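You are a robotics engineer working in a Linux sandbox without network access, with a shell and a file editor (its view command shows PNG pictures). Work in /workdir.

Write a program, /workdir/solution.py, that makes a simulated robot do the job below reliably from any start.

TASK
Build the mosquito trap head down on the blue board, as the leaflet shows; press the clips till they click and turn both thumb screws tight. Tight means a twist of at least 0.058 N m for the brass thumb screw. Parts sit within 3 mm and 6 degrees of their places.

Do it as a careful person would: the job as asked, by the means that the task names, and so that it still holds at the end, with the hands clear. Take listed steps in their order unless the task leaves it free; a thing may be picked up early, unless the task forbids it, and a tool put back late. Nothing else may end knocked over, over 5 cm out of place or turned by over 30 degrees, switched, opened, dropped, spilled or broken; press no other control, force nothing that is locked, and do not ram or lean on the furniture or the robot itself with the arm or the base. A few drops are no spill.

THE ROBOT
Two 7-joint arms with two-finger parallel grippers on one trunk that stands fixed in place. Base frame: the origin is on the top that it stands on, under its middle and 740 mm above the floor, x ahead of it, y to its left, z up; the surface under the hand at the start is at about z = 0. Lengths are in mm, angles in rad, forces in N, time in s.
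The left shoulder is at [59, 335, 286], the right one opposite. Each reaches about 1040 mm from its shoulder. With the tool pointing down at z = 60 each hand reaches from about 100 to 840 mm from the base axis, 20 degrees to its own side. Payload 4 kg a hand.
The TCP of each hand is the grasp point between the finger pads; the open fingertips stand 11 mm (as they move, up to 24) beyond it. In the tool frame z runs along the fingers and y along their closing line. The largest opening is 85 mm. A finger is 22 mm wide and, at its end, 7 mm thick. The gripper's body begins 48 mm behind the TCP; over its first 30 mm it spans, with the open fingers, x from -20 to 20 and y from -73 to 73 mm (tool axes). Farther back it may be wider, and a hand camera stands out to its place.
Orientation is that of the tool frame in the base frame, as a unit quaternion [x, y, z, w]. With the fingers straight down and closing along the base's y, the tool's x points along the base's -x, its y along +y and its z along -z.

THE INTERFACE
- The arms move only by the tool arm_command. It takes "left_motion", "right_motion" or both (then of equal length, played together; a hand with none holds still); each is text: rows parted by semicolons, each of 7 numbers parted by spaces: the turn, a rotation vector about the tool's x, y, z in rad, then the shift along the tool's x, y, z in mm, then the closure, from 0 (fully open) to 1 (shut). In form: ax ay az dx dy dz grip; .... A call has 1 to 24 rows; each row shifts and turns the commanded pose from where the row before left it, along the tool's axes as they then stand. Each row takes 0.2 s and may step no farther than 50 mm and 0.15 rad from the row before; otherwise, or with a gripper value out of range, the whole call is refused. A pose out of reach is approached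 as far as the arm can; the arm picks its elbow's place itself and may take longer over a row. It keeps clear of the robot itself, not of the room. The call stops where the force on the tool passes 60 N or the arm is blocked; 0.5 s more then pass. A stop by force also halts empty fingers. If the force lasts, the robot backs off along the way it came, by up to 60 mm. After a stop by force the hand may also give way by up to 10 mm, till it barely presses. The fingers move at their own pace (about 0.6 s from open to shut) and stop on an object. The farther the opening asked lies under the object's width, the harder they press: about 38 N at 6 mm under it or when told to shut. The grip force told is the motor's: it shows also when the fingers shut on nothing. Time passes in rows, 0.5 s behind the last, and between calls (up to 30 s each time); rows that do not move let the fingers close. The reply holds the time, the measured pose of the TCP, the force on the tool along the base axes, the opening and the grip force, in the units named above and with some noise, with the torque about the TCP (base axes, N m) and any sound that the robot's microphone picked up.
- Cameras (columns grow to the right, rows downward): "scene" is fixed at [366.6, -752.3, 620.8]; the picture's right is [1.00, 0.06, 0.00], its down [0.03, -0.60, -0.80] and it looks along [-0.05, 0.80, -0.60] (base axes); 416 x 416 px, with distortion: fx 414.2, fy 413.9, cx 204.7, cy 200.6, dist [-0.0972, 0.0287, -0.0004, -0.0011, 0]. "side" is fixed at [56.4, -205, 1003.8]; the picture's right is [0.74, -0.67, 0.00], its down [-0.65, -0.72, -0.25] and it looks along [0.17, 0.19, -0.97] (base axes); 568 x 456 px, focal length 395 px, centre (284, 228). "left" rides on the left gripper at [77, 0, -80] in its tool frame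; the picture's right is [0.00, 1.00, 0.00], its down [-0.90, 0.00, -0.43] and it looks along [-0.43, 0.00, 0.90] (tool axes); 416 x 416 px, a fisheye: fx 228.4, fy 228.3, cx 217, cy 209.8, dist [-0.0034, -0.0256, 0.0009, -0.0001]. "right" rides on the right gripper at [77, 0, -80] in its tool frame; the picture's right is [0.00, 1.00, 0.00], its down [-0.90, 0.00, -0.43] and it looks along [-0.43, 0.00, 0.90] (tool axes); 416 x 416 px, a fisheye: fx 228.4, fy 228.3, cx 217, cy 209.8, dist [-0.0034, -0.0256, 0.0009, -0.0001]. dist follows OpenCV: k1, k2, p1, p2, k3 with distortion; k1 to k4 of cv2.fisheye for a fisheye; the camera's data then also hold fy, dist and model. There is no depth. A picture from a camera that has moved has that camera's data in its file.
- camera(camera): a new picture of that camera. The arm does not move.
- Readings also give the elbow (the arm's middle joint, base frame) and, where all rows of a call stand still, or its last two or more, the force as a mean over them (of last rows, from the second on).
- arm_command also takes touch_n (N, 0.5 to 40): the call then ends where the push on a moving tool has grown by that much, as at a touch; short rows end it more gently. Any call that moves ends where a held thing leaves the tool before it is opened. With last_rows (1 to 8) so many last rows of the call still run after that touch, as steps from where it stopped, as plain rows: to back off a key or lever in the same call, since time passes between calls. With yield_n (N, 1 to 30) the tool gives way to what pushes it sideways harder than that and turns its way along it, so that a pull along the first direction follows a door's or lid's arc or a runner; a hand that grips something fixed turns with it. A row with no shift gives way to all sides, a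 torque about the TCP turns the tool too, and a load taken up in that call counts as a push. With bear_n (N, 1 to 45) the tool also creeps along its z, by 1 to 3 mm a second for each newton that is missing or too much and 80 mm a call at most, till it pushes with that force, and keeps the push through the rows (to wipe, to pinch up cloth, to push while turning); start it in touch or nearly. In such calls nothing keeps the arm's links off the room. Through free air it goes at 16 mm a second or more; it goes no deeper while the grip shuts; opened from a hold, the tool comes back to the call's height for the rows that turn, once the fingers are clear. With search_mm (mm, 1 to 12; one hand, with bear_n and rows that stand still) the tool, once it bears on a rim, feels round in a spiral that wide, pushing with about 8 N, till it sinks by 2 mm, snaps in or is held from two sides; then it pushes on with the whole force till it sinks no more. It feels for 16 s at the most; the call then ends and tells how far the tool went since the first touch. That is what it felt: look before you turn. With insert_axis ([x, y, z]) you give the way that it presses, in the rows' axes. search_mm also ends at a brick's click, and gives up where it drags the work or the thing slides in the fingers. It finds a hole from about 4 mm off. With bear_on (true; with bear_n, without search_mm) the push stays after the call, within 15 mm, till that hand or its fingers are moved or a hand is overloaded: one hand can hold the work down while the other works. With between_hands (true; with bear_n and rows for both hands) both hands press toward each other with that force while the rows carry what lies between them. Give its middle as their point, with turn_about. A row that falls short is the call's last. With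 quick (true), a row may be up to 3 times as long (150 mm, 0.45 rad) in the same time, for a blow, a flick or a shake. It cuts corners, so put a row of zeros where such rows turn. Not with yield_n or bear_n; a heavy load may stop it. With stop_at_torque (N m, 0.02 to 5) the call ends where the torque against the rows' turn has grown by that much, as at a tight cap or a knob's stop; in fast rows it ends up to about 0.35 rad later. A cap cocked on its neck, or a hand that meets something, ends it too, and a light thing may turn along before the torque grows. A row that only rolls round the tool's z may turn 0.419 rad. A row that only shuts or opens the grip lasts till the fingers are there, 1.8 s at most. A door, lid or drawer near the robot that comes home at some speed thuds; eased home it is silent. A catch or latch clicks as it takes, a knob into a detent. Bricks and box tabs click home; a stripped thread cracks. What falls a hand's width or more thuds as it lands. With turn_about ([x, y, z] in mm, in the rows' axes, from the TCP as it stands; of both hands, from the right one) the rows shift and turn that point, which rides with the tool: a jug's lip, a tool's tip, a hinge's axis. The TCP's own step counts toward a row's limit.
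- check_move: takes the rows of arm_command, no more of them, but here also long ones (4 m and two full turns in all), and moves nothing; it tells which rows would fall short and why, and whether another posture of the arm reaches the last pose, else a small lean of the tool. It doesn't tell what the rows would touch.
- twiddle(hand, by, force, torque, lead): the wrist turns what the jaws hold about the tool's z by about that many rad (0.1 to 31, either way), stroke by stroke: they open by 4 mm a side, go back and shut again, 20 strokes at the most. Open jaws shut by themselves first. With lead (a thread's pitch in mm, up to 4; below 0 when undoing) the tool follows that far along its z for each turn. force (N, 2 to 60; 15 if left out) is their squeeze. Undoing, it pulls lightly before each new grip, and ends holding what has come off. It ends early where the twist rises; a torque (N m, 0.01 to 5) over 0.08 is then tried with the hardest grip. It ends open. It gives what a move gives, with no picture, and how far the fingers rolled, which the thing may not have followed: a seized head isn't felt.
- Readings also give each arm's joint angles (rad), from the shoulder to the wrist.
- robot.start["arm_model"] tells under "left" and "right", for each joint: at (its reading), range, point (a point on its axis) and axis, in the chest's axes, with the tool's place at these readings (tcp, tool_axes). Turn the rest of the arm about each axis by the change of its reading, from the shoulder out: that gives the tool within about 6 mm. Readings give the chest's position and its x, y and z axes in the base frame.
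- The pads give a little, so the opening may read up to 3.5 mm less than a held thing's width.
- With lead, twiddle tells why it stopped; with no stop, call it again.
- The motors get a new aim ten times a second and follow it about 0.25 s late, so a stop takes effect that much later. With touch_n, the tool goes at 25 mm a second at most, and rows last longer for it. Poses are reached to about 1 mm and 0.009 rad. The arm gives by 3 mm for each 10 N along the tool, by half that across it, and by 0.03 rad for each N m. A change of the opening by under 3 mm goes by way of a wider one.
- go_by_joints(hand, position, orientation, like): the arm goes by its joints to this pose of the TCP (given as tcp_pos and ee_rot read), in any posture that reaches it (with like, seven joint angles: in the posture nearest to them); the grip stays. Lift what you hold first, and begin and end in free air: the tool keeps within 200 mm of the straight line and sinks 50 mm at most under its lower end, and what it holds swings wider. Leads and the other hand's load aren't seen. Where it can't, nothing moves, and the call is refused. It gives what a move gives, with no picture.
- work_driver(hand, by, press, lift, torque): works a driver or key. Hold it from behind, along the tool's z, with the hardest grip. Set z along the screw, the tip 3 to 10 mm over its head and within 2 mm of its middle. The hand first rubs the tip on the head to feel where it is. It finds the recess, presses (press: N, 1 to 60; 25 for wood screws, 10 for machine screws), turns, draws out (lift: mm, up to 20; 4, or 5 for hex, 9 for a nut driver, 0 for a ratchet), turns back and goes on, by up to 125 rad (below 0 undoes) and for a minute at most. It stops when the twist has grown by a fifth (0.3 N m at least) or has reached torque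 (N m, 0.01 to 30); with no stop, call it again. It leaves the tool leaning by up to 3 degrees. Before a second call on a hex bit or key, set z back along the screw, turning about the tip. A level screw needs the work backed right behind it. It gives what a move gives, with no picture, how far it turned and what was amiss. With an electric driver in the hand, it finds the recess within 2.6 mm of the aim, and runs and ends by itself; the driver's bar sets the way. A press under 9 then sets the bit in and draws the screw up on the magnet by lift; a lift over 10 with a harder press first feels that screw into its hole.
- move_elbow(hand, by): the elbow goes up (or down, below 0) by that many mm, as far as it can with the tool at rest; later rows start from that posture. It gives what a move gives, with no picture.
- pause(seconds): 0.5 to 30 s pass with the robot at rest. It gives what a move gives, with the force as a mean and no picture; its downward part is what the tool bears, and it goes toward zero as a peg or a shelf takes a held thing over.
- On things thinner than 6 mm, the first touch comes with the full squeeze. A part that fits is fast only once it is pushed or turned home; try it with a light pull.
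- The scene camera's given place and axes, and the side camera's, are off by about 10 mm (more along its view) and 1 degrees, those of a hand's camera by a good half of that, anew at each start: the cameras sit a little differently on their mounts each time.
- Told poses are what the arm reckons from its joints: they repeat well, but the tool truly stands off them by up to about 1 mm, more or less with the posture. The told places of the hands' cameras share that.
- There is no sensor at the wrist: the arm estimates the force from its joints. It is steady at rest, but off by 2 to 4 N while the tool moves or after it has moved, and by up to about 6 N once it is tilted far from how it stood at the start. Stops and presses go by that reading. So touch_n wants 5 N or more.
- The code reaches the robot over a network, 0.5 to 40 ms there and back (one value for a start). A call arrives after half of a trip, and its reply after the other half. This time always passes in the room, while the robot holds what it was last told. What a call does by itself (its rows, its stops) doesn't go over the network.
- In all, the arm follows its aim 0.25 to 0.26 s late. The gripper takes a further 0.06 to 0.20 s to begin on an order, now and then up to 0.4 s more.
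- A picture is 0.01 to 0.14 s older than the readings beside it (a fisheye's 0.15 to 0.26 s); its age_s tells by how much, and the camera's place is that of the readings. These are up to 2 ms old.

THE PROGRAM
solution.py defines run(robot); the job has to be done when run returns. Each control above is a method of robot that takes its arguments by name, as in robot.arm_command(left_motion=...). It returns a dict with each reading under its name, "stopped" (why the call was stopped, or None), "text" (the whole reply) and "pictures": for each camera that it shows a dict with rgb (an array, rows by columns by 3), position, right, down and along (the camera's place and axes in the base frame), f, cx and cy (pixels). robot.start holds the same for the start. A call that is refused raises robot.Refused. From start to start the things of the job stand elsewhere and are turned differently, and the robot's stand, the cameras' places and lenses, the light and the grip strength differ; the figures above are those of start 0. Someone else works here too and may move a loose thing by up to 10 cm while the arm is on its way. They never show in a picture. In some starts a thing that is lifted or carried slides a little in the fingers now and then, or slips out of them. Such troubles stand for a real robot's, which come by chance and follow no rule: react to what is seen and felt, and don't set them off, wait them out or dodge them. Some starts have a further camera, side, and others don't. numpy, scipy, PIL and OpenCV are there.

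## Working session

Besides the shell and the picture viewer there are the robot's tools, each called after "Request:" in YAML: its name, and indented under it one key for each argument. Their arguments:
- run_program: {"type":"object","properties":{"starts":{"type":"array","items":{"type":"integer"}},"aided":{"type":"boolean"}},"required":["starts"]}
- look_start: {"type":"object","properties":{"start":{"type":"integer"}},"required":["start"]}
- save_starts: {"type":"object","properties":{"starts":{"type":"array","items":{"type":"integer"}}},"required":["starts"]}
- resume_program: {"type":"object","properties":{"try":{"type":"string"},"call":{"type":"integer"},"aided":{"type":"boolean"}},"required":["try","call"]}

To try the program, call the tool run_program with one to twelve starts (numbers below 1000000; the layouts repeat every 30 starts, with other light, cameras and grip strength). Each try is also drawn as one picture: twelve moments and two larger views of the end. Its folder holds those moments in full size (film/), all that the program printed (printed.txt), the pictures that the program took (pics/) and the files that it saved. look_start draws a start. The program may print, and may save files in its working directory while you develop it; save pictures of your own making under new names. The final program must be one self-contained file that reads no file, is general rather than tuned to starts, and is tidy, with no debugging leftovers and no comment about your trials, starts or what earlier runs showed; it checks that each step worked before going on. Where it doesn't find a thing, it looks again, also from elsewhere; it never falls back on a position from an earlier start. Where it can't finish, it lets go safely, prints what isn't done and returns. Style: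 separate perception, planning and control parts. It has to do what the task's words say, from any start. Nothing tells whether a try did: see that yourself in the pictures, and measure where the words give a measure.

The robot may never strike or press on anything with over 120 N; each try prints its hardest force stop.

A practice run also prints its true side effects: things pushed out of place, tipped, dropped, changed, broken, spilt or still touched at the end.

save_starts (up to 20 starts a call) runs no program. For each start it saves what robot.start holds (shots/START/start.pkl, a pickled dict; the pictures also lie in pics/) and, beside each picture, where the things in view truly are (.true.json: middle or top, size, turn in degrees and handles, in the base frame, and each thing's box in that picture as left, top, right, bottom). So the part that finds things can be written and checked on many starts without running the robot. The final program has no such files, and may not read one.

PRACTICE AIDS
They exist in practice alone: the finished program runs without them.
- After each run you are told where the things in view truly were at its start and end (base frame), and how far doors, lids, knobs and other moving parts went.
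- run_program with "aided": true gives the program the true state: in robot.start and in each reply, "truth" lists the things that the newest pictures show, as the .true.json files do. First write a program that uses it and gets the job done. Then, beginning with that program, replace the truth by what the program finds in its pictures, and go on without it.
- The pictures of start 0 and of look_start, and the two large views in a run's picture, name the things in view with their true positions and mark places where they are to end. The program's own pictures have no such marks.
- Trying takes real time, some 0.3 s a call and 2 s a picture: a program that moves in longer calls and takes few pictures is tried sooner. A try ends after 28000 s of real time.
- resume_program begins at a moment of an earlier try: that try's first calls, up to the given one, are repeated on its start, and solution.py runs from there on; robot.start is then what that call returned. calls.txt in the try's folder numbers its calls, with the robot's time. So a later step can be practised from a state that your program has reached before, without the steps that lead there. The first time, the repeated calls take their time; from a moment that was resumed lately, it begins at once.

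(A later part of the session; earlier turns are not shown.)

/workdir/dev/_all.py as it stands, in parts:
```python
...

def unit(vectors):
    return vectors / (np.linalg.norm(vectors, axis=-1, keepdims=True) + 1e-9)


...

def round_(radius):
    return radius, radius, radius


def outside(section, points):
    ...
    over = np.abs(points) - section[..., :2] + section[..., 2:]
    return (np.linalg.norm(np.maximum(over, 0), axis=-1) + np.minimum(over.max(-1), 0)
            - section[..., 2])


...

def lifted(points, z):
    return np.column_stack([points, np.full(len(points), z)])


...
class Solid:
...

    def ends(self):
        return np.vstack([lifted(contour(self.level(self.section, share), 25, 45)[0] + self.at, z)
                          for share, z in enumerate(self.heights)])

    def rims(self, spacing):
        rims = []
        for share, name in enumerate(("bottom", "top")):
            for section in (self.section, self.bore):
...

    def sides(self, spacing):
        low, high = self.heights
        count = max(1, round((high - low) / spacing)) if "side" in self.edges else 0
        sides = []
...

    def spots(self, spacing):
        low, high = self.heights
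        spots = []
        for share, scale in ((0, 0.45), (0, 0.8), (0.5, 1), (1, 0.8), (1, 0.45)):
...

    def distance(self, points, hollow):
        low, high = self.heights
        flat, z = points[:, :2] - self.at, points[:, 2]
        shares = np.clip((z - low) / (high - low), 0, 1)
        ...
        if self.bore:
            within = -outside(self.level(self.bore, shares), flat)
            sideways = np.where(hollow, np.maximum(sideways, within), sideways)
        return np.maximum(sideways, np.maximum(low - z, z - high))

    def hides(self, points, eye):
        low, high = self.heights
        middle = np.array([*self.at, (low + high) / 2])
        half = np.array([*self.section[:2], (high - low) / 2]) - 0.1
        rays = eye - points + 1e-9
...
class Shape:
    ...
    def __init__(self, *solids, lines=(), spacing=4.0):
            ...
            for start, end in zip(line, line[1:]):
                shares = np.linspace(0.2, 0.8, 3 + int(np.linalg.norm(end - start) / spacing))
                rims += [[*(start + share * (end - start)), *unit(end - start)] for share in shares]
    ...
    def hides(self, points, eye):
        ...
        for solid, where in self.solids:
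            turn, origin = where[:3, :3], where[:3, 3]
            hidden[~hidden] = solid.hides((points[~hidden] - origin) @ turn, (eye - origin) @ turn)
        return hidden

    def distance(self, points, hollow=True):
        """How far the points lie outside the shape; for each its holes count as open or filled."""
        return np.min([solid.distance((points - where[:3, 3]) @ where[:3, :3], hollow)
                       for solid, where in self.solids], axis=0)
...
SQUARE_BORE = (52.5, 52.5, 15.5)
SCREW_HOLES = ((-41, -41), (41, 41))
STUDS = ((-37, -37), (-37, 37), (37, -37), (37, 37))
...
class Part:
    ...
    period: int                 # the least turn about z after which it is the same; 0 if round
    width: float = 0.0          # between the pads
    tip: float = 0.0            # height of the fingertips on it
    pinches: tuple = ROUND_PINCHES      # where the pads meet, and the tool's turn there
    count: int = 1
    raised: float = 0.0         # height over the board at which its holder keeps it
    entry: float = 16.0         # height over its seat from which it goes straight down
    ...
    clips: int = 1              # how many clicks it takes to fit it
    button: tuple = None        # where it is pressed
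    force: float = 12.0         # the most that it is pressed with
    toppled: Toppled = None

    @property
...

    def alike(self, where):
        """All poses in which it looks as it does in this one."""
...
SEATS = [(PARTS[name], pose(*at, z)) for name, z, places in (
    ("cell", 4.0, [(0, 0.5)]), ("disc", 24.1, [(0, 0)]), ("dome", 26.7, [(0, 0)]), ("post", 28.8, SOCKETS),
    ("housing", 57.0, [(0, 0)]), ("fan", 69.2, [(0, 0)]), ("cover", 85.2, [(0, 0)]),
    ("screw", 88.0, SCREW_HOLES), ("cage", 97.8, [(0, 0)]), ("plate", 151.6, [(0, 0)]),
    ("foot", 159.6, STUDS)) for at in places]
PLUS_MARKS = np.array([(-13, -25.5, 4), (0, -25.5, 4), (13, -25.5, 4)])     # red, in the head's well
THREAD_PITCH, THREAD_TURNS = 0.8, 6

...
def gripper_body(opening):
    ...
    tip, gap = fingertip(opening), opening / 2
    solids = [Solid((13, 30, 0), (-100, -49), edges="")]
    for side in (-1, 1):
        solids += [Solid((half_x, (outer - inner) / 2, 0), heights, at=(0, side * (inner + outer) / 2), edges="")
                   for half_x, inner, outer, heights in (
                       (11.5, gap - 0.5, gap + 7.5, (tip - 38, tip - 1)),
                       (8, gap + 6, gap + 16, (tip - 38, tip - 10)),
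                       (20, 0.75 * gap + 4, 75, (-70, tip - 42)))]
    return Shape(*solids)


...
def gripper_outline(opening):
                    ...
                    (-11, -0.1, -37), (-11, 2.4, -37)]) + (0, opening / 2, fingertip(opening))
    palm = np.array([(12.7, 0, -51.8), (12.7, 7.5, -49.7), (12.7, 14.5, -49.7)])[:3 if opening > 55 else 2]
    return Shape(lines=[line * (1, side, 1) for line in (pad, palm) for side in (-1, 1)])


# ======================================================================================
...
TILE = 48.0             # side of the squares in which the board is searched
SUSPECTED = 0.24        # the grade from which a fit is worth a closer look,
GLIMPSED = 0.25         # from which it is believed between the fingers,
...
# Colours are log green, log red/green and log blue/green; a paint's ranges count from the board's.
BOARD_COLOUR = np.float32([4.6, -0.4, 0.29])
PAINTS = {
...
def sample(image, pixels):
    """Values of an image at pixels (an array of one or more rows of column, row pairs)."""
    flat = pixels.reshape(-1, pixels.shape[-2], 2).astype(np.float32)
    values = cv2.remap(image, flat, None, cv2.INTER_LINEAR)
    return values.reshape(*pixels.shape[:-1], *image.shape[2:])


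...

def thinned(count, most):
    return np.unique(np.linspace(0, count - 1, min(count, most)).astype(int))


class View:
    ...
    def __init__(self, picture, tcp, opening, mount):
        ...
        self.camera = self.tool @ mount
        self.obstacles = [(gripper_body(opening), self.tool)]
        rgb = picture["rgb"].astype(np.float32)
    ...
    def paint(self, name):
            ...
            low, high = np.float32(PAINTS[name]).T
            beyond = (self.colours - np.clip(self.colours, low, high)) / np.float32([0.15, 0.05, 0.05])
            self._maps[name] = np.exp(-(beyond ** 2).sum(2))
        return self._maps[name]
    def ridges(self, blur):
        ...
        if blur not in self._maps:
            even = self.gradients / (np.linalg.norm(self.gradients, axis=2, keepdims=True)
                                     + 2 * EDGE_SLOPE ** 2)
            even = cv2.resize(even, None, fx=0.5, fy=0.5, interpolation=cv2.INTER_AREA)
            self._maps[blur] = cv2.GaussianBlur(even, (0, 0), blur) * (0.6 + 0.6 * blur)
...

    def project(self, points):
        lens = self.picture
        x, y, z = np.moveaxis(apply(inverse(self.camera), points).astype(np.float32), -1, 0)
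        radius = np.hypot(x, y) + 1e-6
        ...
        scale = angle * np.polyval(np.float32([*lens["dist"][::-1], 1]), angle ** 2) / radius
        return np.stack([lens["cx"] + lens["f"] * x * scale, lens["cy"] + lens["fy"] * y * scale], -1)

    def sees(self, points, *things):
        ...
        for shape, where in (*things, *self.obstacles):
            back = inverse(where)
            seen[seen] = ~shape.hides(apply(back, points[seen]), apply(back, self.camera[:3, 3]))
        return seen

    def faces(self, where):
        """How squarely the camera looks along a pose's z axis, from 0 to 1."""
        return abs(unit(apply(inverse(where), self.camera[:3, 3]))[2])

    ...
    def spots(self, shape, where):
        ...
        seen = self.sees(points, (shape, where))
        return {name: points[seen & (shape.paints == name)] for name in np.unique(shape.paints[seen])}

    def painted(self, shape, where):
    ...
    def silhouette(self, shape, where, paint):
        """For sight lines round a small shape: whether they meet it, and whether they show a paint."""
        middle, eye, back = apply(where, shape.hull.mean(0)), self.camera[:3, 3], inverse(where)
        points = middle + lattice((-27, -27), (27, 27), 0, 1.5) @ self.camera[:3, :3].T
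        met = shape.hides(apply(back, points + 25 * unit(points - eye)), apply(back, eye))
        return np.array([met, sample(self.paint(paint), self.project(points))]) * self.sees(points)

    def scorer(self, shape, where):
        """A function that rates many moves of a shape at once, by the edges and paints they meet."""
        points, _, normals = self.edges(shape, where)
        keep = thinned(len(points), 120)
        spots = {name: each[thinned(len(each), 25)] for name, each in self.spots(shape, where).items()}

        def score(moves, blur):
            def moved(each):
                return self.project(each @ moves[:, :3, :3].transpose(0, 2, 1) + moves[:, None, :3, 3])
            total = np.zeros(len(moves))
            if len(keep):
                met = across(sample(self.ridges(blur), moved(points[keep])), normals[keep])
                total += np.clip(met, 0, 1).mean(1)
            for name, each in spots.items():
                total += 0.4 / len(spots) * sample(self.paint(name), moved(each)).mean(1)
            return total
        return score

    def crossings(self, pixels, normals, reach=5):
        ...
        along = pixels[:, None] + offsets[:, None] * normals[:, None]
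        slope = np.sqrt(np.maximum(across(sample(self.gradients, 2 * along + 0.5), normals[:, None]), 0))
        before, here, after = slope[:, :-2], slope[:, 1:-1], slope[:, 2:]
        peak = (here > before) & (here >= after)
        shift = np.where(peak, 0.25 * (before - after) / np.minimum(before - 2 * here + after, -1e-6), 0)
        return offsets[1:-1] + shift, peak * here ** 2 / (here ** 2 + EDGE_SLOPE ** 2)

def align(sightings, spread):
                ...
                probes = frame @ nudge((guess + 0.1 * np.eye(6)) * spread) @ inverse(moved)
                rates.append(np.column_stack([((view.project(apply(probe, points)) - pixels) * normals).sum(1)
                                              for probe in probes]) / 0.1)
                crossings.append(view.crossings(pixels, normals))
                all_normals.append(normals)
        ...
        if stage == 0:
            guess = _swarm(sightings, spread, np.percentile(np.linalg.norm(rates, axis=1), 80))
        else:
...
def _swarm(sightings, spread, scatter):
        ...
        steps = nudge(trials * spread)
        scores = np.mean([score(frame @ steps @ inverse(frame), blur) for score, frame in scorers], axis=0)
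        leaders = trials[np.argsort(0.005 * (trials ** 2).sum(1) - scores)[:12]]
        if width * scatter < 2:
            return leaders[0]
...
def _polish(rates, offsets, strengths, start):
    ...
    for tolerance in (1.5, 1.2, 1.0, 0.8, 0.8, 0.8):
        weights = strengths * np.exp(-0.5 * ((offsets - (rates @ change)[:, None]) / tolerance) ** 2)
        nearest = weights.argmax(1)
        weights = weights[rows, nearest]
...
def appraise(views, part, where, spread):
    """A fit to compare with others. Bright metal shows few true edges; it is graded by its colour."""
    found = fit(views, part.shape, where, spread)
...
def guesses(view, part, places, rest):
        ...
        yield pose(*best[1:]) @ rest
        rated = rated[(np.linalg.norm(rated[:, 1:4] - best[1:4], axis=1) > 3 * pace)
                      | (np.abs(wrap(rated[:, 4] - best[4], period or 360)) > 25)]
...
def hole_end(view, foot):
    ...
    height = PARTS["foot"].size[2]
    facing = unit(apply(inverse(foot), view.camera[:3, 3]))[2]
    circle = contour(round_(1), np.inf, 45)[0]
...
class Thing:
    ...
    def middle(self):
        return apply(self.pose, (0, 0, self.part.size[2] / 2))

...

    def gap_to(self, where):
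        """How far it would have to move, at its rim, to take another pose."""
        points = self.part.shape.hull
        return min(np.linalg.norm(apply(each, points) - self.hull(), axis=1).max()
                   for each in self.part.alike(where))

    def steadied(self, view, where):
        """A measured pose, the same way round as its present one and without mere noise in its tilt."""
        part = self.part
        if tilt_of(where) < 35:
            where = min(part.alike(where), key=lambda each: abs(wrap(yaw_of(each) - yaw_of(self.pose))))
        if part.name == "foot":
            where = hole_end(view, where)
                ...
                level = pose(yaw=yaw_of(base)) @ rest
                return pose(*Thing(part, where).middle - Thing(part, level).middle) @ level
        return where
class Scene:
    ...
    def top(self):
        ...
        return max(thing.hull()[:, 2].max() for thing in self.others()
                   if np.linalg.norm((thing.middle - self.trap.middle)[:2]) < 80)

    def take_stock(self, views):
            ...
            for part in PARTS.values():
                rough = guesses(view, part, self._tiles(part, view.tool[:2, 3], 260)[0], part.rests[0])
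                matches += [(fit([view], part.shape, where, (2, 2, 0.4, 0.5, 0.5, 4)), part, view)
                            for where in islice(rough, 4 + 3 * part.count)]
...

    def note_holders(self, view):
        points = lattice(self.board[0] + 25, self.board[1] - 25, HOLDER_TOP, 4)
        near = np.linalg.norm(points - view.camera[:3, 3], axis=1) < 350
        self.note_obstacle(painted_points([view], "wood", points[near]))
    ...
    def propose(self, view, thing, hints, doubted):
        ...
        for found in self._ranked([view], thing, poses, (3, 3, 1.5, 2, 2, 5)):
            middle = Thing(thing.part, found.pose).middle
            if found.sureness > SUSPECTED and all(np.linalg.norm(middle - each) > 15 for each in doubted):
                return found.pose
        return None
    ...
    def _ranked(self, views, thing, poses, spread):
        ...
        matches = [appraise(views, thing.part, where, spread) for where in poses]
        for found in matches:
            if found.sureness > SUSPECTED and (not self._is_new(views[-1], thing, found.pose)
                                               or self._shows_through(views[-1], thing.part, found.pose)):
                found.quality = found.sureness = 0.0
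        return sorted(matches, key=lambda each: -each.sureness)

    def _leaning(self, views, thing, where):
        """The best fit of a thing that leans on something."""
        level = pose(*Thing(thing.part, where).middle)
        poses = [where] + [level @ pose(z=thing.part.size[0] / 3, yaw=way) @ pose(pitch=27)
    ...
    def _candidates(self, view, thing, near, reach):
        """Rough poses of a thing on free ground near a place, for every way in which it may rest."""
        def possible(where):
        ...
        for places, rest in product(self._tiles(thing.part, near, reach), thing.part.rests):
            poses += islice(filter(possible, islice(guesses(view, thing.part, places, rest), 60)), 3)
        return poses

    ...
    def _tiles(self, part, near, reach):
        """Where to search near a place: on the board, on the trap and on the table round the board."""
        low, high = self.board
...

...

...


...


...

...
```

```bash
cd /workdir/dev; cat > e11.py <<'E'
from sub import sub
import re
# ---- geometry
sub('a','''def unit(vectors):
    return vectors / (np.linalg.norm(vectors, axis=-1, keepdims=True) + 1e-9)
''','''def within(matrix, points):
    """The points as seen in a pose's own frame."""
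    return (np.asarray(points, float) - matrix[:3, 3]) @ matrix[:3, :3]


def length(vectors):
    return np.linalg.norm(vectors, axis=-1)


def unit(vectors):
    return vectors / (length(vectors)[..., None] + 1e-9)
''')
sub('a','''    return (np.linalg.norm(np.maximum(over, 0), axis=-1) + np.minimum(over.max(-1), 0)
            - section[..., 2])
''','''    return length(np.maximum(over, 0)) + np.minimum(over.max(-1), 0) - section[..., 2]
''')
sub('a','def round_(radius):\n','def round_(radius):\n    """The section of a round thing."""\n')
sub('a','def lifted(points, z):\n','def lifted(points, z):\n    """Points of the plane at a height."""\n')
sub('a','    def ends(self):\n','    def ends(self):\n        """Points round its bottom and its top."""\n')
sub('a','    def rims(self, spacing):\n','    def rims(self, spacing):\n        """Points on its level edges, with their tangents."""\n')
sub('a','    def sides(self, spacing):\n','    def sides(self, spacing):\n        """Points round its wall, with their normals."""\n')
sub('a','    def spots(self, spacing):\n','    def spots(self, spacing):\n        """Points well inside its faces."""\n')
sub('a','''    def distance(self, points, hollow):
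''','''    def distance(self, points, hollow):
        """How far the points lie outside it."""
''')
sub('a','''            within = -outside(self.level(self.bore, shares), flat)
            sideways = np.where(hollow, np.maximum(sideways, within), sideways)
''','''            in_bore = -outside(self.level(self.bore, shares), flat)
            sideways = np.where(hollow, np.maximum(sideways, in_bore), sideways)
''')
sub('a','''    def hides(self, points, eye):
        low''','''    def hides(self, points, eye):
        """Which of the points it hides from the eye."""
        low''')
sub('a','''            turn, origin = where[:3, :3], where[:3, 3]
            hidden[~hidden] = solid.hides((points[~hidden] - origin) @ turn, (eye - origin) @ turn)
''','''            hidden[~hidden] = solid.hides(within(where, points[~hidden]), within(where, eye))
''')
sub('a','solid.distance((points - where[:3, 3]) @ where[:3, :3], hollow)','solid.distance(within(where, points), hollow)')
sub('a','np.linalg.norm(end - start)','length(end - start)')

# ---- models
sub('b','''    ("cell", 4.0, [(0, 0.5)]), ("disc", 24.1, [(0, 0)]), ("dome", 26.7, [(0, 0)]), ("post", 28.8, SOCKETS),
    ("housing", 57.0, [(0, 0)]), ("fan", 69.2, [(0, 0)]), ("cover", 85.2, [(0, 0)]),
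    ("screw", 88.0, SCREW_HOLES), ("cage", 97.8, [(0, 0)]), ("plate", 151.6, [(0, 0)]),
    ("foot", 159.6, STUDS)) for at in places]
PLUS_MARKS = np.array([(-13, -25.5, 4), (0, -25.5, 4), (13, -25.5, 4)])     # red, in the head's well
''','''    ("cell", 4.0, [(0, 0.5)]), ("disc", 24.1, MIDDLE), ("dome", 26.7, MIDDLE),
    ("post", 28.8, SOCKETS), ("housing", 57.0, MIDDLE), ("fan", 69.2, MIDDLE),
    ("cover", 85.2, MIDDLE), ("screw", 88.0, SCREW_HOLES), ("cage", 97.8, MIDDLE),
    ("plate", 151.6, MIDDLE), ("foot", 159.6, STUDS)) for at in places]
PLUS_MARKS = np.array([(x, -25.5, 4) for x in (-13, 0, 13)])    # red, in the head's well
''')
sub('b','SCREW_HOLES = ((-41','MIDDLE = ((0, 0),)\nSCREW_HOLES = ((-41')
sub('b','''    solids = [Solid((13, 30, 0), (-100, -49), edges="")]
    for side in (-1, 1):
        solids += [Solid((half_x, (outer - inner) / 2, 0), heights, at=(0, side * (inner + outer) / 2), edges="")
                   for half_x, inner, outer, heights in (
                       (11.5, gap - 0.5, gap + 7.5, (tip - 38, tip - 1)),
                       (8, gap + 6, gap + 16, (tip - 38, tip - 10)),
                       (20, 0.75 * gap + 4, 75, (-70, tip - 42)))]
    return Shape(*solids)
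''','''    blocks = ((11.5, gap - 0.5, gap + 7.5, (tip - 38, tip - 1)),
              (8, gap + 6, gap + 16, (tip - 38, tip - 10)),
              (20, 0.75 * gap + 4, 75, (-70, tip - 42)))
    fingers = [Solid((half_x, (outer - inner) / 2, 0), heights, edges="",
                     at=(0, side * (inner + outer) / 2))
               for side in (-1, 1) for half_x, inner, outer, heights in blocks]
    return Shape(Solid((13, 30, 0), (-100, -49), edges=""), *fingers)
''')
sub('b','''    palm = np.array([(12.7, 0, -51.8), (12.7, 7.5, -49.7), (12.7, 14.5, -49.7)])[:3 if opening > 55 else 2]
    return Shape(lines=[line * (1, side, 1) for line in (pad, palm) for side in (-1, 1)])
''','''    palm = np.array([(12.7, 0, -51.8), (12.7, 7.5, -49.7), (12.7, 14.5, -49.7)])
    lines = pad, palm if opening > 55 else palm[:2]
    return Shape(lines=[line * (1, side, 1) for line in lines for side in (-1, 1)])
''')
sub('b','''    width: float = 0.0          # between the pads
''','''    width: float = 0.0          # between the pads
''')
sub('b','''    count: int = 1
''','''    count: int = 1              # how many the trap has
''')
sub('b','''    button: tuple = None        # where it is pressed
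    force: float = 12.0         # the most that it is pressed with
    toppled: Toppled = None
''','''    button: tuple = None        # where it is pressed
    force: float = 12.0         # the most that it is pressed with (N)
    toppled: Toppled = None     # for a part that may fall over
''')
sub('b','''    def alike(self, where):''','''    def middle(self, where):
        return apply(where, (0, 0, self.size[2] / 2))

    def alike(self, where):''')

# ---- perception
sub('c','''    flat = pixels.reshape(-1, pixels.shape[-2], 2).astype(np.float32)
    values = cv2.remap(image, flat, None, cv2.INTER_LINEAR)
    return values.reshape(*pixels.shape[:-1], *image.shape[2:])
''','''    shape = *pixels.shape[:-1], *image.shape[2:]
    if not pixels.size:
        return np.zeros(shape)
    rows = pixels.reshape(-1, pixels.shape[-2], 2).astype(np.float32)
    return cv2.remap(image, rows, None, cv2.INTER_LINEAR).reshape(shape)
''')
sub('c','''def thinned(count, most):
''','''def thinned(count, most):
    """Evenly spread indices into a list."""
''')
sub('c','''        self.obstacles = [(gripper''','''        self.eye = self.camera[:3, 3]
        self.obstacles = [(gripper''')
sub('c','''            beyond = (self.colours - np.clip(self.colours, low, high)) / np.float32([0.15, 0.05, 0.05])
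''','''            beyond = (self.colours - np.clip(self.colours, low, high)) / PAINT_TOLERANCE
''')
sub('c','''BOARD_COLOUR = np''','''PAINT_TOLERANCE = np.float32([0.15, 0.05, 0.05])
BOARD_COLOUR = np''')
sub('c','''            even = self.gradients / (np.linalg.norm(self.gradients, axis=2, keepdims=True)
                                     + 2 * EDGE_SLOPE ** 2)
''','''            even = self.gradients / (length(self.gradients)[..., None] + 2 * EDGE_SLOPE ** 2)
''')
sub('c','''    def project(self, points):
''','''    def project(self, points):
        """The pixels at which the fisheye lens shows the points."""
''')
sub('c','''        return np.stack([lens["cx"] + lens["f"] * x * scale, lens["cy"] + lens["fy"] * y * scale], -1)
''','''        column, row = lens["cx"] + lens["f"] * x * scale, lens["cy"] + lens["fy"] * y * scale
        return np.stack([column, row], -1)

    def hidden(self, points, shape, where):
        """Which of the points lie behind a shape."""
        return shape.hides(within(where, points), within(where, self.eye))
''')
sub('c','''            back = inverse(where)
            seen[seen] = ~shape.hides(apply(back, points[seen]), apply(back, self.camera[:3, 3]))
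''','''            seen[seen] = ~self.hidden(points[seen], shape, where)
''')
sub('c','''        return {name: points[seen & (shape.paints == name)] for name in np.unique(shape.paints[seen])}
''','''        points, paints = points[seen], shape.paints[seen]
        return {name: points[paints == name] for name in np.unique(paints)}
''')
sub('c','''"""For sight lines round a small shape: whether they meet it, and whether they show a paint."""
        middle, eye, back = apply(where, shape.hull.mean(0)), self.camera[:3, 3], inverse(where)
''','''"""For sight lines round a small shape: whether they meet it and whether they show a paint."""
        middle = apply(where, shape.hull.mean(0))
'''.replace('whether they meet it and whether they show a paint','which meet it, and which show a paint'))
sub('c','''        met = shape.hides(apply(back, points + 25 * unit(points - eye)), apply(back, eye))
''','''        met = self.hidden(points + 25 * unit(points - self.eye), shape, where)
''')
sub('c','"""A function that rates many moves of a shape at once, by the edges and paints they meet."""','"""A function that rates many moves of a shape at once, by the edges and paints met."""')
sub('c','''        spots = {name: each[thinned(len(each), 25)] for name, each in self.spots(shape, where).items()}

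        def score(moves, blur):
            def moved(each):
                return self.project(each @ moves[:, :3, :3].transpose(0, 2, 1) + moves[:, None, :3, 3])
            total = np.zeros(len(moves))
            if len(keep):
                met = across(sample(self.ridges(blur), moved(points[keep])), normals[keep])
                total += np.clip(met, 0, 1).mean(1)
            for name, each in spots.items():
                total += 0.4 / len(spots) * sample(self.paint(name), moved(each)).mean(1)
            return total
''','''        spots = self.spots(shape, where)

        def pixels(each, moves):
            return self.project(each @ moves[:, :3, :3].transpose(0, 2, 1) + moves[:, None, :3, 3])

        def score(moves, blur):
            total = np.zeros(len(moves))
            if len(keep):
                met = across(sample(self.ridges(blur), pixels(points[keep], moves)), normals[keep])
                total += np.clip(met, 0, 1).mean(1)
            for name, each in spots.items():
                met = sample(self.paint(name), pixels(each[thinned(len(each), 25)], moves))
                total += 0.4 / len(spots) * met.mean(1)
            return total
''')
sub('c','''        slope = np.sqrt(np.maximum(across(sample(self.gradients, 2 * along + 0.5), normals[:, None]), 0))
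''','''        slope = across(sample(self.gradients, 2 * along + 0.5), normals[:, None]).clip(0) ** 0.5
''')
sub('c','''        shift = np.where(peak, 0.25 * (before - after) / np.minimum(before - 2 * here + after, -1e-6), 0)
''','''        shift = peak * 0.25 * (before - after) / np.minimum(before - 2 * here + after, -1e-6)
''')
sub('c','''                rates.append(np.column_stack([((view.project(apply(probe, points)) - pixels) * normals).sum(1)
                                              for probe in probes]) / 0.1)
''','''                shifts = np.array([view.project(apply(probe, points)) - pixels for probe in probes])
                rates.append((shifts * normals).sum(2).T / 0.1)
''')
sub('c','np.percentile(np.linalg.norm(rates, axis=1), 80)','np.percentile(length(rates), 80)')
sub('c','''        scores = np.mean([score(frame @ steps @ inverse(frame), blur) for score, frame in scorers], axis=0)
        leaders = trials[np.argsort(0.005 * (trials ** 2).sum(1) - scores)[:12]]
''','''        scores = [score(frame @ steps @ inverse(frame), blur) for score, frame in scorers]
        leaders = trials[np.argsort(0.005 * (trials ** 2).sum(1) - np.mean(scores, axis=0))[:12]]
''')
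sub('c','''        weights = strengths * np.exp(-0.5 * ((offsets - (rates @ change)[:, None]) / tolerance) ** 2)
''','''        misses = (offsets - (rates @ change)[:, None]) / tolerance
        weights = strengths * np.exp(-0.5 * misses ** 2)
''')
sub('c','"""A fit to compare with others. Bright metal shows few true edges; it is graded by its colour."""','"""A fit to compare with others. Bright metal shows few true edges and is graded by colour."""')
sub('c','np.linalg.norm(rated[:, 1:4] - best[1:4], axis=1)','length(rated[:, 1:4] - best[1:4])')
sub('c','''        return apply(self.pose, (0, 0, self.part.size[2] / 2))''','''        return self.part.middle(self.pose)''')
sub('c','''        return min(np.linalg.norm(apply(each, points) - self.hull(), axis=1).max()
''','''        return min(length(apply(each, points) - self.hull()).max()
''')
sub('c','''        """A measured pose, the same way round as its present one and without mere noise in its tilt."""
        part = self.part
        if tilt_of(where) < 35:
            where = min(part.alike(where), key=lambda each: abs(wrap(yaw_of(each) - yaw_of(self.pose))))
''','''        """A measured pose, the same way round as before and without a tilt that is only noise."""
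        part, yaw = self.part, yaw_of(self.pose)
        if tilt_of(where) < 35:
            where = min(part.alike(where), key=lambda each: abs(wrap(yaw_of(each) - yaw)))
''')
sub('c','Thing(part, where).middle - Thing(part, level).middle','part.middle(where) - part.middle(level)')
sub('c','''                rough = guesses(view, part, self._tiles(part, view.tool[:2, 3], 260)[0], part.rests[0])
''','''                on_board = self._tiles(part, view.tool[:2, 3], SIGHT)[0]
                rough = guesses(view, part, on_board, part.rests[0])
''')
sub('c','view.tool[:2, 3], 260)','view.tool[:2, 3], SIGHT)')
sub('c','SUSPECTED = 0.24','SIGHT = 260.0           # how far round the hand one picture is searched\nSUSPECTED = 0.24')
sub('c','np.linalg.norm(points - view.camera[:3, 3], axis=1)','length(points - view.eye)')
sub('c','''            middle = Thing(thing.part, found.pose).middle
            if found.sureness > SUSPECTED and all(np.linalg.norm(middle - each) > 15 for each in doubted):
''','''            middle = thing.part.middle(found.pose)
            if found.sureness > SUSPECTED and all(length(middle - each) > 15 for each in doubted):
''')
sub('c','''        for found in matches:
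            if found.sureness > SUSPECTED and (not self._is_new(views[-1], thing, found.pose)
                                               or self._shows_through(views[-1], thing.part, found.pose)):
                found.quality = found.sureness = 0.0
''','''        for found in (each for each in matches if each.sureness > SUSPECTED):
            if (not self._is_new(views[-1], thing, found.pose)
                    or self._shows_through(views[-1], thing.part, found.pose)):
                found.quality = found.sureness = 0.0
''')
sub('c','pose(*Thing(thing.part, where).middle)','pose(*thing.part.middle(where))')
sub('c','"""Rough poses of a thing on free ground near a place, for every way in which it may rest."""','"""Rough poses of a thing on free ground near a place, for each way in which it rests."""')
sub('c','''            poses += islice(filter(possible, islice(guesses(view, thing.part, places, rest), 60)), 3)
''','''            rough = islice(guesses(view, thing.part, places, rest), 60)
            poses += islice(filter(possible, rough), 3)
''')
sub('c','"""Where to search near a place: on the board, on the trap and on the table round the board."""','"""Where to search near a place: on the board, on the trap and on the table."""')
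sub('c','''        part, middle = thing.part, Thing(thing.part, where).middle
        sight = unit(middle - view.camera[:3, 3])
        twins = [other.middle for other in self.of_kind(part) if other is not thing]
        twins += [apply(self.trap.pose, other.middle) for other in self.fitted if other.part is part]
        return middle[0] < self.board[1, 0] + 5 and all(
            np.linalg.norm(np.cross(twin - middle, sight)) > 12 for twin in twins)
''','''        part, middle = thing.part, thing.part.middle(where)
        twins = [each.middle for each in self.of_kind(part) if each is not thing]
        twins += [apply(self.trap.pose, each.middle) for each in self.fitted if each.part is part]
        return middle[0] < self.board[1, 0] + 5 and all(
            length(np.cross(twin - middle, unit(middle - view.eye))) > 12 for twin in twins)
''')
sub('c','''        back = inverse(where)
        hidden = part.shape.hides(apply(back, points), apply(back, view.camera[:3, 3]))
        return hidden.sum() > 10 and (view.crossings(pixels[hidden], normals[hidden], 2)[1].max(1).sum()
                                      > 0.62 * (hidden.sum() + 5))
''','''        hidden = view.hidden(points, part.shape, where)
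        strengths = view.crossings(pixels[hidden], normals[hidden], 2)[1].max(1)
        return len(strengths) > 10 and strengths.sum() > 0.62 * (len(strengths) + 5)
''')
sub('c','''        return self._is_new(view, thing, where) and (seeming.hull()[:, 2].min() > HOLDER_TOP + 8 or all(
            np.linalg.norm((seeming.middle - other.middle)[:2])
            > max(13, min(part.size[:2]) + min(other.part.size[:2]) - 8) for other in self.others(thing)))
''','''        apart = (length((seeming.middle - other.middle)[:2])
                 > max(13, min(part.size[:2]) + min(other.part.size[:2]) - 8)
                 for other in self.others(thing))
        return self._is_new(view, thing, where) and (seeming.base[2] > HOLDER_TOP + 8 or all(apart))
''')
sub('c','''        top = pose(z=shape.hull[:, 2].max() - 10)       # near what is measured and what is fitted next
''','''        top = pose(z=shape.hull[:, 2].max() - 10)       # where the next part is fitted
''')
sub('c','''    def note_holders(self, view):
''','''    def note_holders(self, view):
        """Keeps the places at which a view shows wood on the board."""
''')

# ---- planning
sub('d','SPARES = ((16, 0), (6, 3.5))    # how much wider than the part the fingers may come down, and its cost','SPARES = ((16, 0), (6, 3.5))    # how much wider than the part the fingers come down, and the cost')
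sub('d','"""Holds from above. A hold is the tool\'s pose and the pinch in the part\'s frame, and the width."""','"""Holds from above: each a tool pose and a pinch in the part\'s frame, and a width."""')
sub('d','''                yield (spin @ pose(*middle, pitch=slant) @ pose(z=fingertip(toppled.width), yaw=turn)
                       @ DOWN, (0, 0, min(part.tip, middle[2]) + 5), toppled.width)
''','''                tool = pose(*middle, pitch=slant) @ pose(z=fingertip(toppled.width), yaw=turn)
                yield spin @ tool @ DOWN, (0, 0, min(part.tip, middle[2]) + 5), toppled.width
''')
sub('d','"""Holds of a small thing square to it as it lies, also with the pads shifted off a neighbour."""','"""Holds of a small thing as it lies, square to it and also with the pads to one side."""')
sub('d','''            yield frame @ pose(shift, 0, 2.5 + fingertip(width)) @ DOWN, (0, 0, part.size[2] / 2), width
''','''            tool = frame @ pose(shift, 0, 2.5 + fingertip(width)) @ DOWN
            yield tool, (0, 0, part.size[2] / 2), width
''')
sub('d','''        within = ((np.linalg.norm(wrist - (0, 0, UPPER_ARM), axis=-1) > FOREARM + 50)
                  & (WRIST_RANGE[0] <= stretch) & (stretch <= WRIST_RANGE[1])
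                  & (-92 <= side * yaw) & (side * yaw <= 172) & (abs(lean) < 66) & (abs(roll) < 25))
''','''        good = ((length(wrist - (0, 0, UPPER_ARM)) > FOREARM + 50)
                & (WRIST_RANGE[0] <= stretch) & (stretch <= WRIST_RANGE[1])
                & (-92 <= side * yaw) & (side * yaw <= 172) & (abs(lean) < 66) & (abs(roll) < 25))
''')
sub('d','np.where(within, cost','np.where(good, cost')
sub('d','np.linalg.norm(wrist, axis=-1)','length(wrist)')
sub('d','''            near = np.linalg.norm(tools[..., :3, 3] - blocked[:3, 3], axis=-1) < 100
            cost += 4 * (near & (np.linalg.norm(tools[..., :3, :3] - blocked[:3, :3], axis=(-2, -1)) < 0.5))
''','''            change = (tools - blocked)[..., :3, :]
            cost += 4 * ((length(change[..., 3]) < 100) & (length(length(change[..., :3])) < 0.5))
''')
sub('d','''            if np.linalg.norm(points[:, :2] - other.middle[:2], axis=1).min() < 90:
                shape, back = other.part.shape, inverse(other.pose)
                gaps = shape.distance(apply(back, points), on_finger & (other is self.scene.trap))
                beneath = shape.hides(apply(back, points[gaps > -2] + (0, 0, 3)), apply(back, ZENITH))
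''','''            if length(points[:, :2] - other.middle[:2]).min() < 90:
                hollow = on_finger & (other is self.scene.trap)
                gaps = other.part.shape.distance(within(other.pose, points), hollow)
                beneath = other.hides(points[gaps > -2] + (0, 0, 3), ZENITH)
''')
sub('c','''    def gap_to(self''','''    def hides(self, points, eye):
        return self.part.shape.hides(within(self.pose, points), within(self.pose, eye))

    def gap_to(self''')
sub('d','''        apart = np.vstack([fingertips(tool, each) for each in openings])[:, None] - self.scene.holders
''','''        tips = np.vstack([fingertips(tool, each) for each in openings])
        apart = tips[:, None] - self.scene.holders
''')
sub('d','np.linalg.norm(blocked[:2, 3] - thing.middle[:2])','length(blocked[:2, 3] - thing.middle[:2])')
sub('d','''                goal = pose(z=STATION_GAP) @ pose(*spot - thing.base) @ thing.pose
                rated += self.grasps(thing, [inverse(self.scene.trap.pose) @ goal], others, 3, holds)
''','''                goal = self.stage(pose(*spot - thing.base) @ thing.pose)
                rated += self.grasps(thing, [goal], others, 3, holds)
''')
sub('d','''            stages = part.alike(inverse(self.scene.trap.pose) @ pose(z=STATION_GAP) @ station.pose)
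''','''            stages = part.alike(self.stage(station.pose))
''')
sub('d','''    def freeing(self''','''    def stage(self, station):
        """The goal, in the head's frame, from which a thing settles into a pose on the board."""
        return inverse(self.scene.trap.pose) @ pose(z=STATION_GAP) @ station

    def freeing(self''')
sub('d','''        part = thing.part
        holds = holds or (slanting_holds if part.toppled and not thing.upright else upright_holds)(part)
''','''        part, fallen = thing.part, thing.part.toppled and not thing.upright
        holds = holds or (slanting_holds(part) if fallen else upright_holds(part))
''')
sub('d','''        floor = min(BOARD_TOP, thing.base[2])
''','')
sub('d','''                at_pick[hold] = min((extra + self.crowding(picks[hold], (width + spare, width), others, floor),
                                     width + spare) for spare, extra in SPARES)
''','''                at_pick[hold] = self.descent(thing, picks[hold], width, others)
''')
sub('d','''    def free_spots(self''','''    def descent(self, thing, tool, width, others):
        """The least cost of coming down on a thing, and the fingers' opening that gives it."""
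        floor = min(BOARD_TOP, thing.base[2])
        return min((cost + self.crowding(tool, (width + spare, width), others, floor), width + spare)
                   for spare, cost in SPARES)

    def free_spots(self'''.replace('''        return min((cost + self.crowding(tool, (width + spare, width), others, floor), width + spare)
                   for spare, cost in SPARES)''','''        return min((cost + self.crowding(tool, (width + spare, width), others, floor),
                    width + spare) for spare, cost in SPARES)'''))
sub('d','np.linalg.norm(marks[:, :2] - spot[:2], axis=1)','length(marks[:, :2] - spot[:2])')
sub('d','np.linalg.norm(spots - thing.middle, axis=1)','length(spots - thing.middle)')
sub('d','np.linalg.norm(spots - chosen[-1], axis=1)','length(spots - chosen[-1])')
sub('d','np.linalg.norm(place - near[:2])','length(place - near[:2])')
sub('d','''            ends = np.array([thing.middle + (0, 0, 5), (tool @ CAMERA_IN_TOOL)[:3, 3]])
            return any(other.part.shape.hides(own[:1], own[1])[0]
                       for other in others for own in [apply(inverse(other.pose), ends)]), tool[2, 3] // 30
''','''            target, eye = thing.middle[None] + (0, 0, 5), (tool @ CAMERA_IN_TOOL)[:3, 3]
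            return any(other.hides(target, eye)[0] for other in others), tool[2, 3] // 30
''')
sub('d','np.linalg.norm(hull[:, :2] - middle, axis=1)','length(hull[:, :2] - middle)')
sub('d','np.linalg.norm(points[:, :2] - middle, axis=1)','length(points[:, :2] - middle)')

# ---- control
sub('e','max(np.linalg.norm(shift) / pace, np.linalg.norm(spin) / turn)','max(length(shift) / pace, length(spin) / turn)')
sub('e','''                raise Blocked(f"the {self.name} arm was stopped: {reply['stopped'] or 'out of reach'}")
''','''                raise Blocked(f"the {self.name} arm fell short: {reply['stopped'] or 'too far'}")
''')
sub('e','''        return "short" not in self.call("check_move", **self._motion(self._rows(line, 1000, 2)))["text"]
''','''        reply = self.call("check_move", **self._motion(self._rows(line, 1000, 2)))
        return "short" not in reply["text"]
''')
sub('e','''        light, self.closure = 1 - (width - 2.5) / 85, 1 - (width + 8) / 85
        self.aim = self.aim @ pose(z=sink)
        self._play([[0, 0, 0, 0, 0, sink, light]] + [[0, 0, STROKE / 10, 0, 0, 0, light]] * 10
                   + [[0] * 6 + [self.closure]] + [[0, 0, -STROKE / 10, 0, 0, 0, self.closure]] * 10)
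''','''        light, loose = 1 - (width - 2.5) / 85, 1 - (width + 8) / 85
        self.aim, self.closure = self.aim @ pose(z=sink), loose
        self._play([[0, 0, 0, 0, 0, sink, light]] + [[0, 0, STROKE / 10, 0, 0, 0, light]] * 10
                   + [[0, 0, 0, 0, 0, 0, loose]] + [[0, 0, -STROKE / 10, 0, 0, 0, loose]] * 10)
''')
sub('e','''    def call(self, control, **arguments):
''','''    def call(self, control, **arguments):
        """Uses one of the robot's controls, and keeps its readings and what the clips did."""
''')
sub('e','''    def _rows(self, poses, pace, turn=0.14):
''','''    def _rows(self, poses, pace, turn=0.14):
        """The rows that lead from the present aim through the poses."""
''')
sub('e','''    def is_contorted(self):
''','''    def is_contorted(self):
        """Whether the elbow or the shoulder has wandered far from the good posture."""
''')
sub('f','''    def build(self):
''','''    def build(self):
        """Fits all parts in the leaflet's order."""
''')
sub('f','''    def locate_board(self):
''','''    def locate_board(self):
        """Finds the board in the first pictures, or else from higher up."""
''')
sub('f','''    def discover(self, part):
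''','''    def discover(self, part):
        """Looks for one more thing of a kind and adds it to the scene."""
''')
sub('f','''                found = self.scene.examine([view, *map(self.look_from, tools)], thing, proposed, hints)
''','''                views = [view, *map(self.look_from, tools)]
                found = self.scene.examine(views, thing, proposed, hints)
''')
sub('f','''        return min(self.scene.of_kind(part), key=lambda thing: thing.middle[0] + thing.middle[1] / 10)
''','''        return min(self.scene.of_kind(part), key=lambda thing: thing.middle @ (1, 0.1, 0))
''')
sub('f','''        self.attempt = 0            # how many times the present part has had a mishap
''','''        self.is_retry = False       # whether the present part has been found anew after a mishap
''')
sub('f','''        for self.attempt in range(ATTEMPTS):
            try:
                if self.attempt:''','''        for attempt in range(ATTEMPTS):
            self.is_retry = attempt > 0
            try:
                if self.is_retry:''')
sub('f','''        if not seen and not self.attempt:       # later it has just been found anew, and may be hidden
            raise Trouble("it is not between the fingers")
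        planned, measured = inverse(grasp.tool), inverse(view.tool) @ (found.pose if seen else thing.pose)
''','''        if not seen and not self.is_retry:      # else it is only hidden, and the grip will tell
            raise Trouble("it is not between the fingers")
        planned = inverse(grasp.tool)
        measured = inverse(view.tool) @ (found.pose if seen else thing.pose)
''')
sub('f','''def run(robot):
''','''def run(robot):
    """Builds the trap, says how far it got and parks both hands."""
''')
for f in ('a_geometry','c_perception','d_planning','f_job'):
    p='/workdir/src/%s.py'%f; s=open(p).read()
    s=s.replace('apply(inverse(where), self.camera[:3, 3])','within(where, self.eye)').replace('apply(inverse(foot), view.camera[:3, 3])','within(foot, view.eye)')
    s=s.replace('apply(inverse(self.camera), points)','within(self.camera, points)').replace('apply(inverse(frame), part.shape.rims[:, :3])','within(frame, part.shape.rims[:, :3])')
    s=s.replace('np.linalg.norm((thing.middle','length((thing.middle')
    open(p,'w').write(s)
E
python e11.py && cd ../src && for f in *.py; do awk -v f=${f:0:1} 'length>100{print f FNR": "$0}' $f; done; grep -n "linalg.norm\|\blength\b[^(]\|\bwithin\b[^(]" *.py | cut -c1-150
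```

```text
a_geometry.py:51:    return np.linalg.norm(vectors, axis=-1)
a_geometry.py:112:    section: tuple                      # half length, half width, corner radius
b_models.py:83:    size: tuple                 # half length, half width and height
f_job.py:78:        (x, y), length = scene.board.mean(0), np.ptp(scene.board[:, 1])
f_job.py:81:            arm.move(tool_of([x + 55, y + 0.3 * length * arm.side, 220, 0, 0, 0]), settle=2)
```

```bash
cd /workdir; wc -l src/*.py; grep -n "length" src/f_job.py; sed -n 60,100p src/f_job.py
```

```text
  263 src/a_geometry.py
  188 src/b_models.py
  597 src/c_perception.py
  292 src/d_planning.py
  193 src/e_control.py
  347 src/f_job.py
 1880 total
78:        (x, y), length = scene.board.mean(0), np.ptp(scene.board[:, 1])
81:            arm.move(tool_of([x + 55, y + 0.3 * length * arm.side, 220, 0, 0, 0]), settle=2)

    def let_go(self, opening):
        """Opens the working hand and lifts it clear."""
        self.arm.open_to(opening)
        self.arm.rise(36, pace=12)

    def withdraw(self):
        if self.planner:
            for arm in self.arms.values():
                with suppress(Trouble):
                    self.park(arm)

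    # ---- Finding things

    def survey(self):
        """Finds the board, calibrates both cameras over it and lists what lies on it."""
        self.scene = scene = Scene(self.locate_board())
        self.planner = Planner({side: arm.shoulder for side, arm in self.arms.items()}, scene)
        (x, y), length = scene.board.mean(0), np.ptp(scene.board[:, 1])
        views = []
        for arm in self.arms.values():
            arm.move(tool_of([x + 55, y + 0.3 * length * arm.side, 220, 0, 0, 0]), settle=2)
            arm.raise_elbow()
            arm.calibrate_camera()
            views.append(arm.look())
        scene.take_stock(views)
        for part in PARTS.values():
            with suppress(Trouble):     # it is looked for again when its turn comes
                while len(scene.of_kind(part)) < part.count:
                    self.discover(part)
        scene.trap = self.next_thing(PARTS["head"])
        scene.loose.remove(scene.trap)
        self.use(self.planner.side_of(self.next_thing(SEATS[0][0]).middle))
        view = self.measure_trap()
        scene.trap.pose = plus_end(view, scene.trap.pose)

    def locate_board(self):
        """Finds the board in the first pictures, or else from higher up."""
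        arms = self.arms.values()
        board = find_board([arm.view_of(self.robot.start["pictures"][arm.name]) for arm in arms])
        if board is None:
```

```bash
cd /workdir; cat dev/reg.py; cat dev/build.py; cat dev/sub.py
```

```text
# offline regression: numbers from perception and planning on recorded views
from x11 import *
import sys,pickle
R={}
LL=looks('034_start9'); L=[l for l in LL if l['tag']=='survey']
R['cal']=calibrate([view_of(l) for l in L[:3]])[0]
V=[view_of(l,np.array(l['mount'])) for l in (L[3],L[7])]; R['board']=find_board(V)
sc=Scene(R['board']); sc.take_stock(V); R['stock']=np.array([t.pose for t in sc.loose]); R['hold']=sc.holders
for run in ('034_start9','034_start3','034_start8'):
    LL=looks(run); H=[i for i,l in enumerate(LL[:-2]) if all(x['tag']=='hunt' for x in LL[i:i+3]) and LL[i-1]['tag']!='hunt']
    for i in H[:3]:
        l=LL[i]; sc=scene_of(l); part,seat=SEATS[len(sc.fitted)]; t=min(sc.of_kind(part),key=lambda t:t.middle[0]+t.middle[1]/10)
        V=[view_of(x,np.array(x['mount'])) for x in LL[i:i+3]]; hints=(t.pose,sc.trap.pose@seat)
        for v in V: sc.note_holders(v)
        p=sc.propose(V[0],t,hints,[np.array([400,0,20.])])
        if p is None: continue
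        f=sc.examine(V,t,p,hints); t.pose=f.pose; pl=Planner(SHO,sc)
        G=list(islice(pl.ways(t,seat),4)); pl.shunned=[t.pose@G[0].tool]; G+=list(islice(pl.ways(t,seat),2))
        R[run,i]=np.concatenate([p.ravel(),f.pose.ravel(),[f.quality,f.sureness],*[np.r_[g.tool.ravel(),g.goal.ravel(),g.width,g.opening,g.side,g.pinch] for g in G],
            np.ravel(pl.vantages(1,t,sc.others(t))),np.ravel(pl.route(pl.berth(1),sc.trap.pose@G[0].goal@G[0].tool,gripper_probes(30),sc.others())),np.ravel(pl.lookouts(t.middle))])
for l in [l for l in looks('034_start1') if l['tag']=='look_at_trap']:
    sc=scene_of(l); v=view_of(l,np.array(l['mount'])); part,seat=SEATS[len(sc.fitted)]
    R['seat',l['call']]=np.r_[sc.is_seated(v,part,seat),sc.place_trap(v),sc.trap.pose.ravel(),sc.top()]
if sys.argv[1]=='save': pickle.dump(R,open('reg.pkl','wb')); print(len(R))
else:
    O=pickle.load(open('reg.pkl','rb')); print([(k,np.abs(O[k]-R[k]).max() if O[k].shape==R[k].shape else 'shape') for k in O if O[k].shape!=R[k].shape or np.abs(O[k]-R[k]).max()>1e-6] or 'same')
import glob,sys
s=''.join(open(f).read() for f in sorted(glob.glob('/workdir/src/[a-z]_*.py')))
if 'final' not in sys.argv: s+=open('/workdir/dev/wrap.py').read()+'INJECT = %s\n'%(sys.argv[1] if len(sys.argv)>1 else '0, [], []')
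open('/workdir/solution.py','w').write(s); compile(s,'s','exec'); print(len(s.splitlines()),'lines')
def sub(path, old, new):
    path='/workdir/src/'+{'a':'a_geometry','b':'b_models','c':'c_perception','d':'d_planning','e':'e_control','f':'f_job'}[path]+'.py'
    s=open(path).read(); assert s.count(old)==1,(path,old,s.count(old)); open(path,'w').write(s.replace(old,new))
```

```bash
cd /workdir/dev; python - <<'E'
from sub import sub
sub('f',"(x, y), length = scene.board.mean(0)","(x, y), span = scene.board.mean(0)")
sub('f',"y + 0.3 * length * arm.side","y + 0.3 * span * arm.side")
E
python build.py final; grep -n "\blength\b\|\bwithin\b" ../solution.py | grep -v "length(\|within(" ; time python reg.py check
```

```text
1880 lines
112:    section: tuple                      # half length, half width, corner radius
346:    size: tuple                 # half length, half width and height
same
real	1m33.502s
user	1m33.428s
sys	0m0.472s
```

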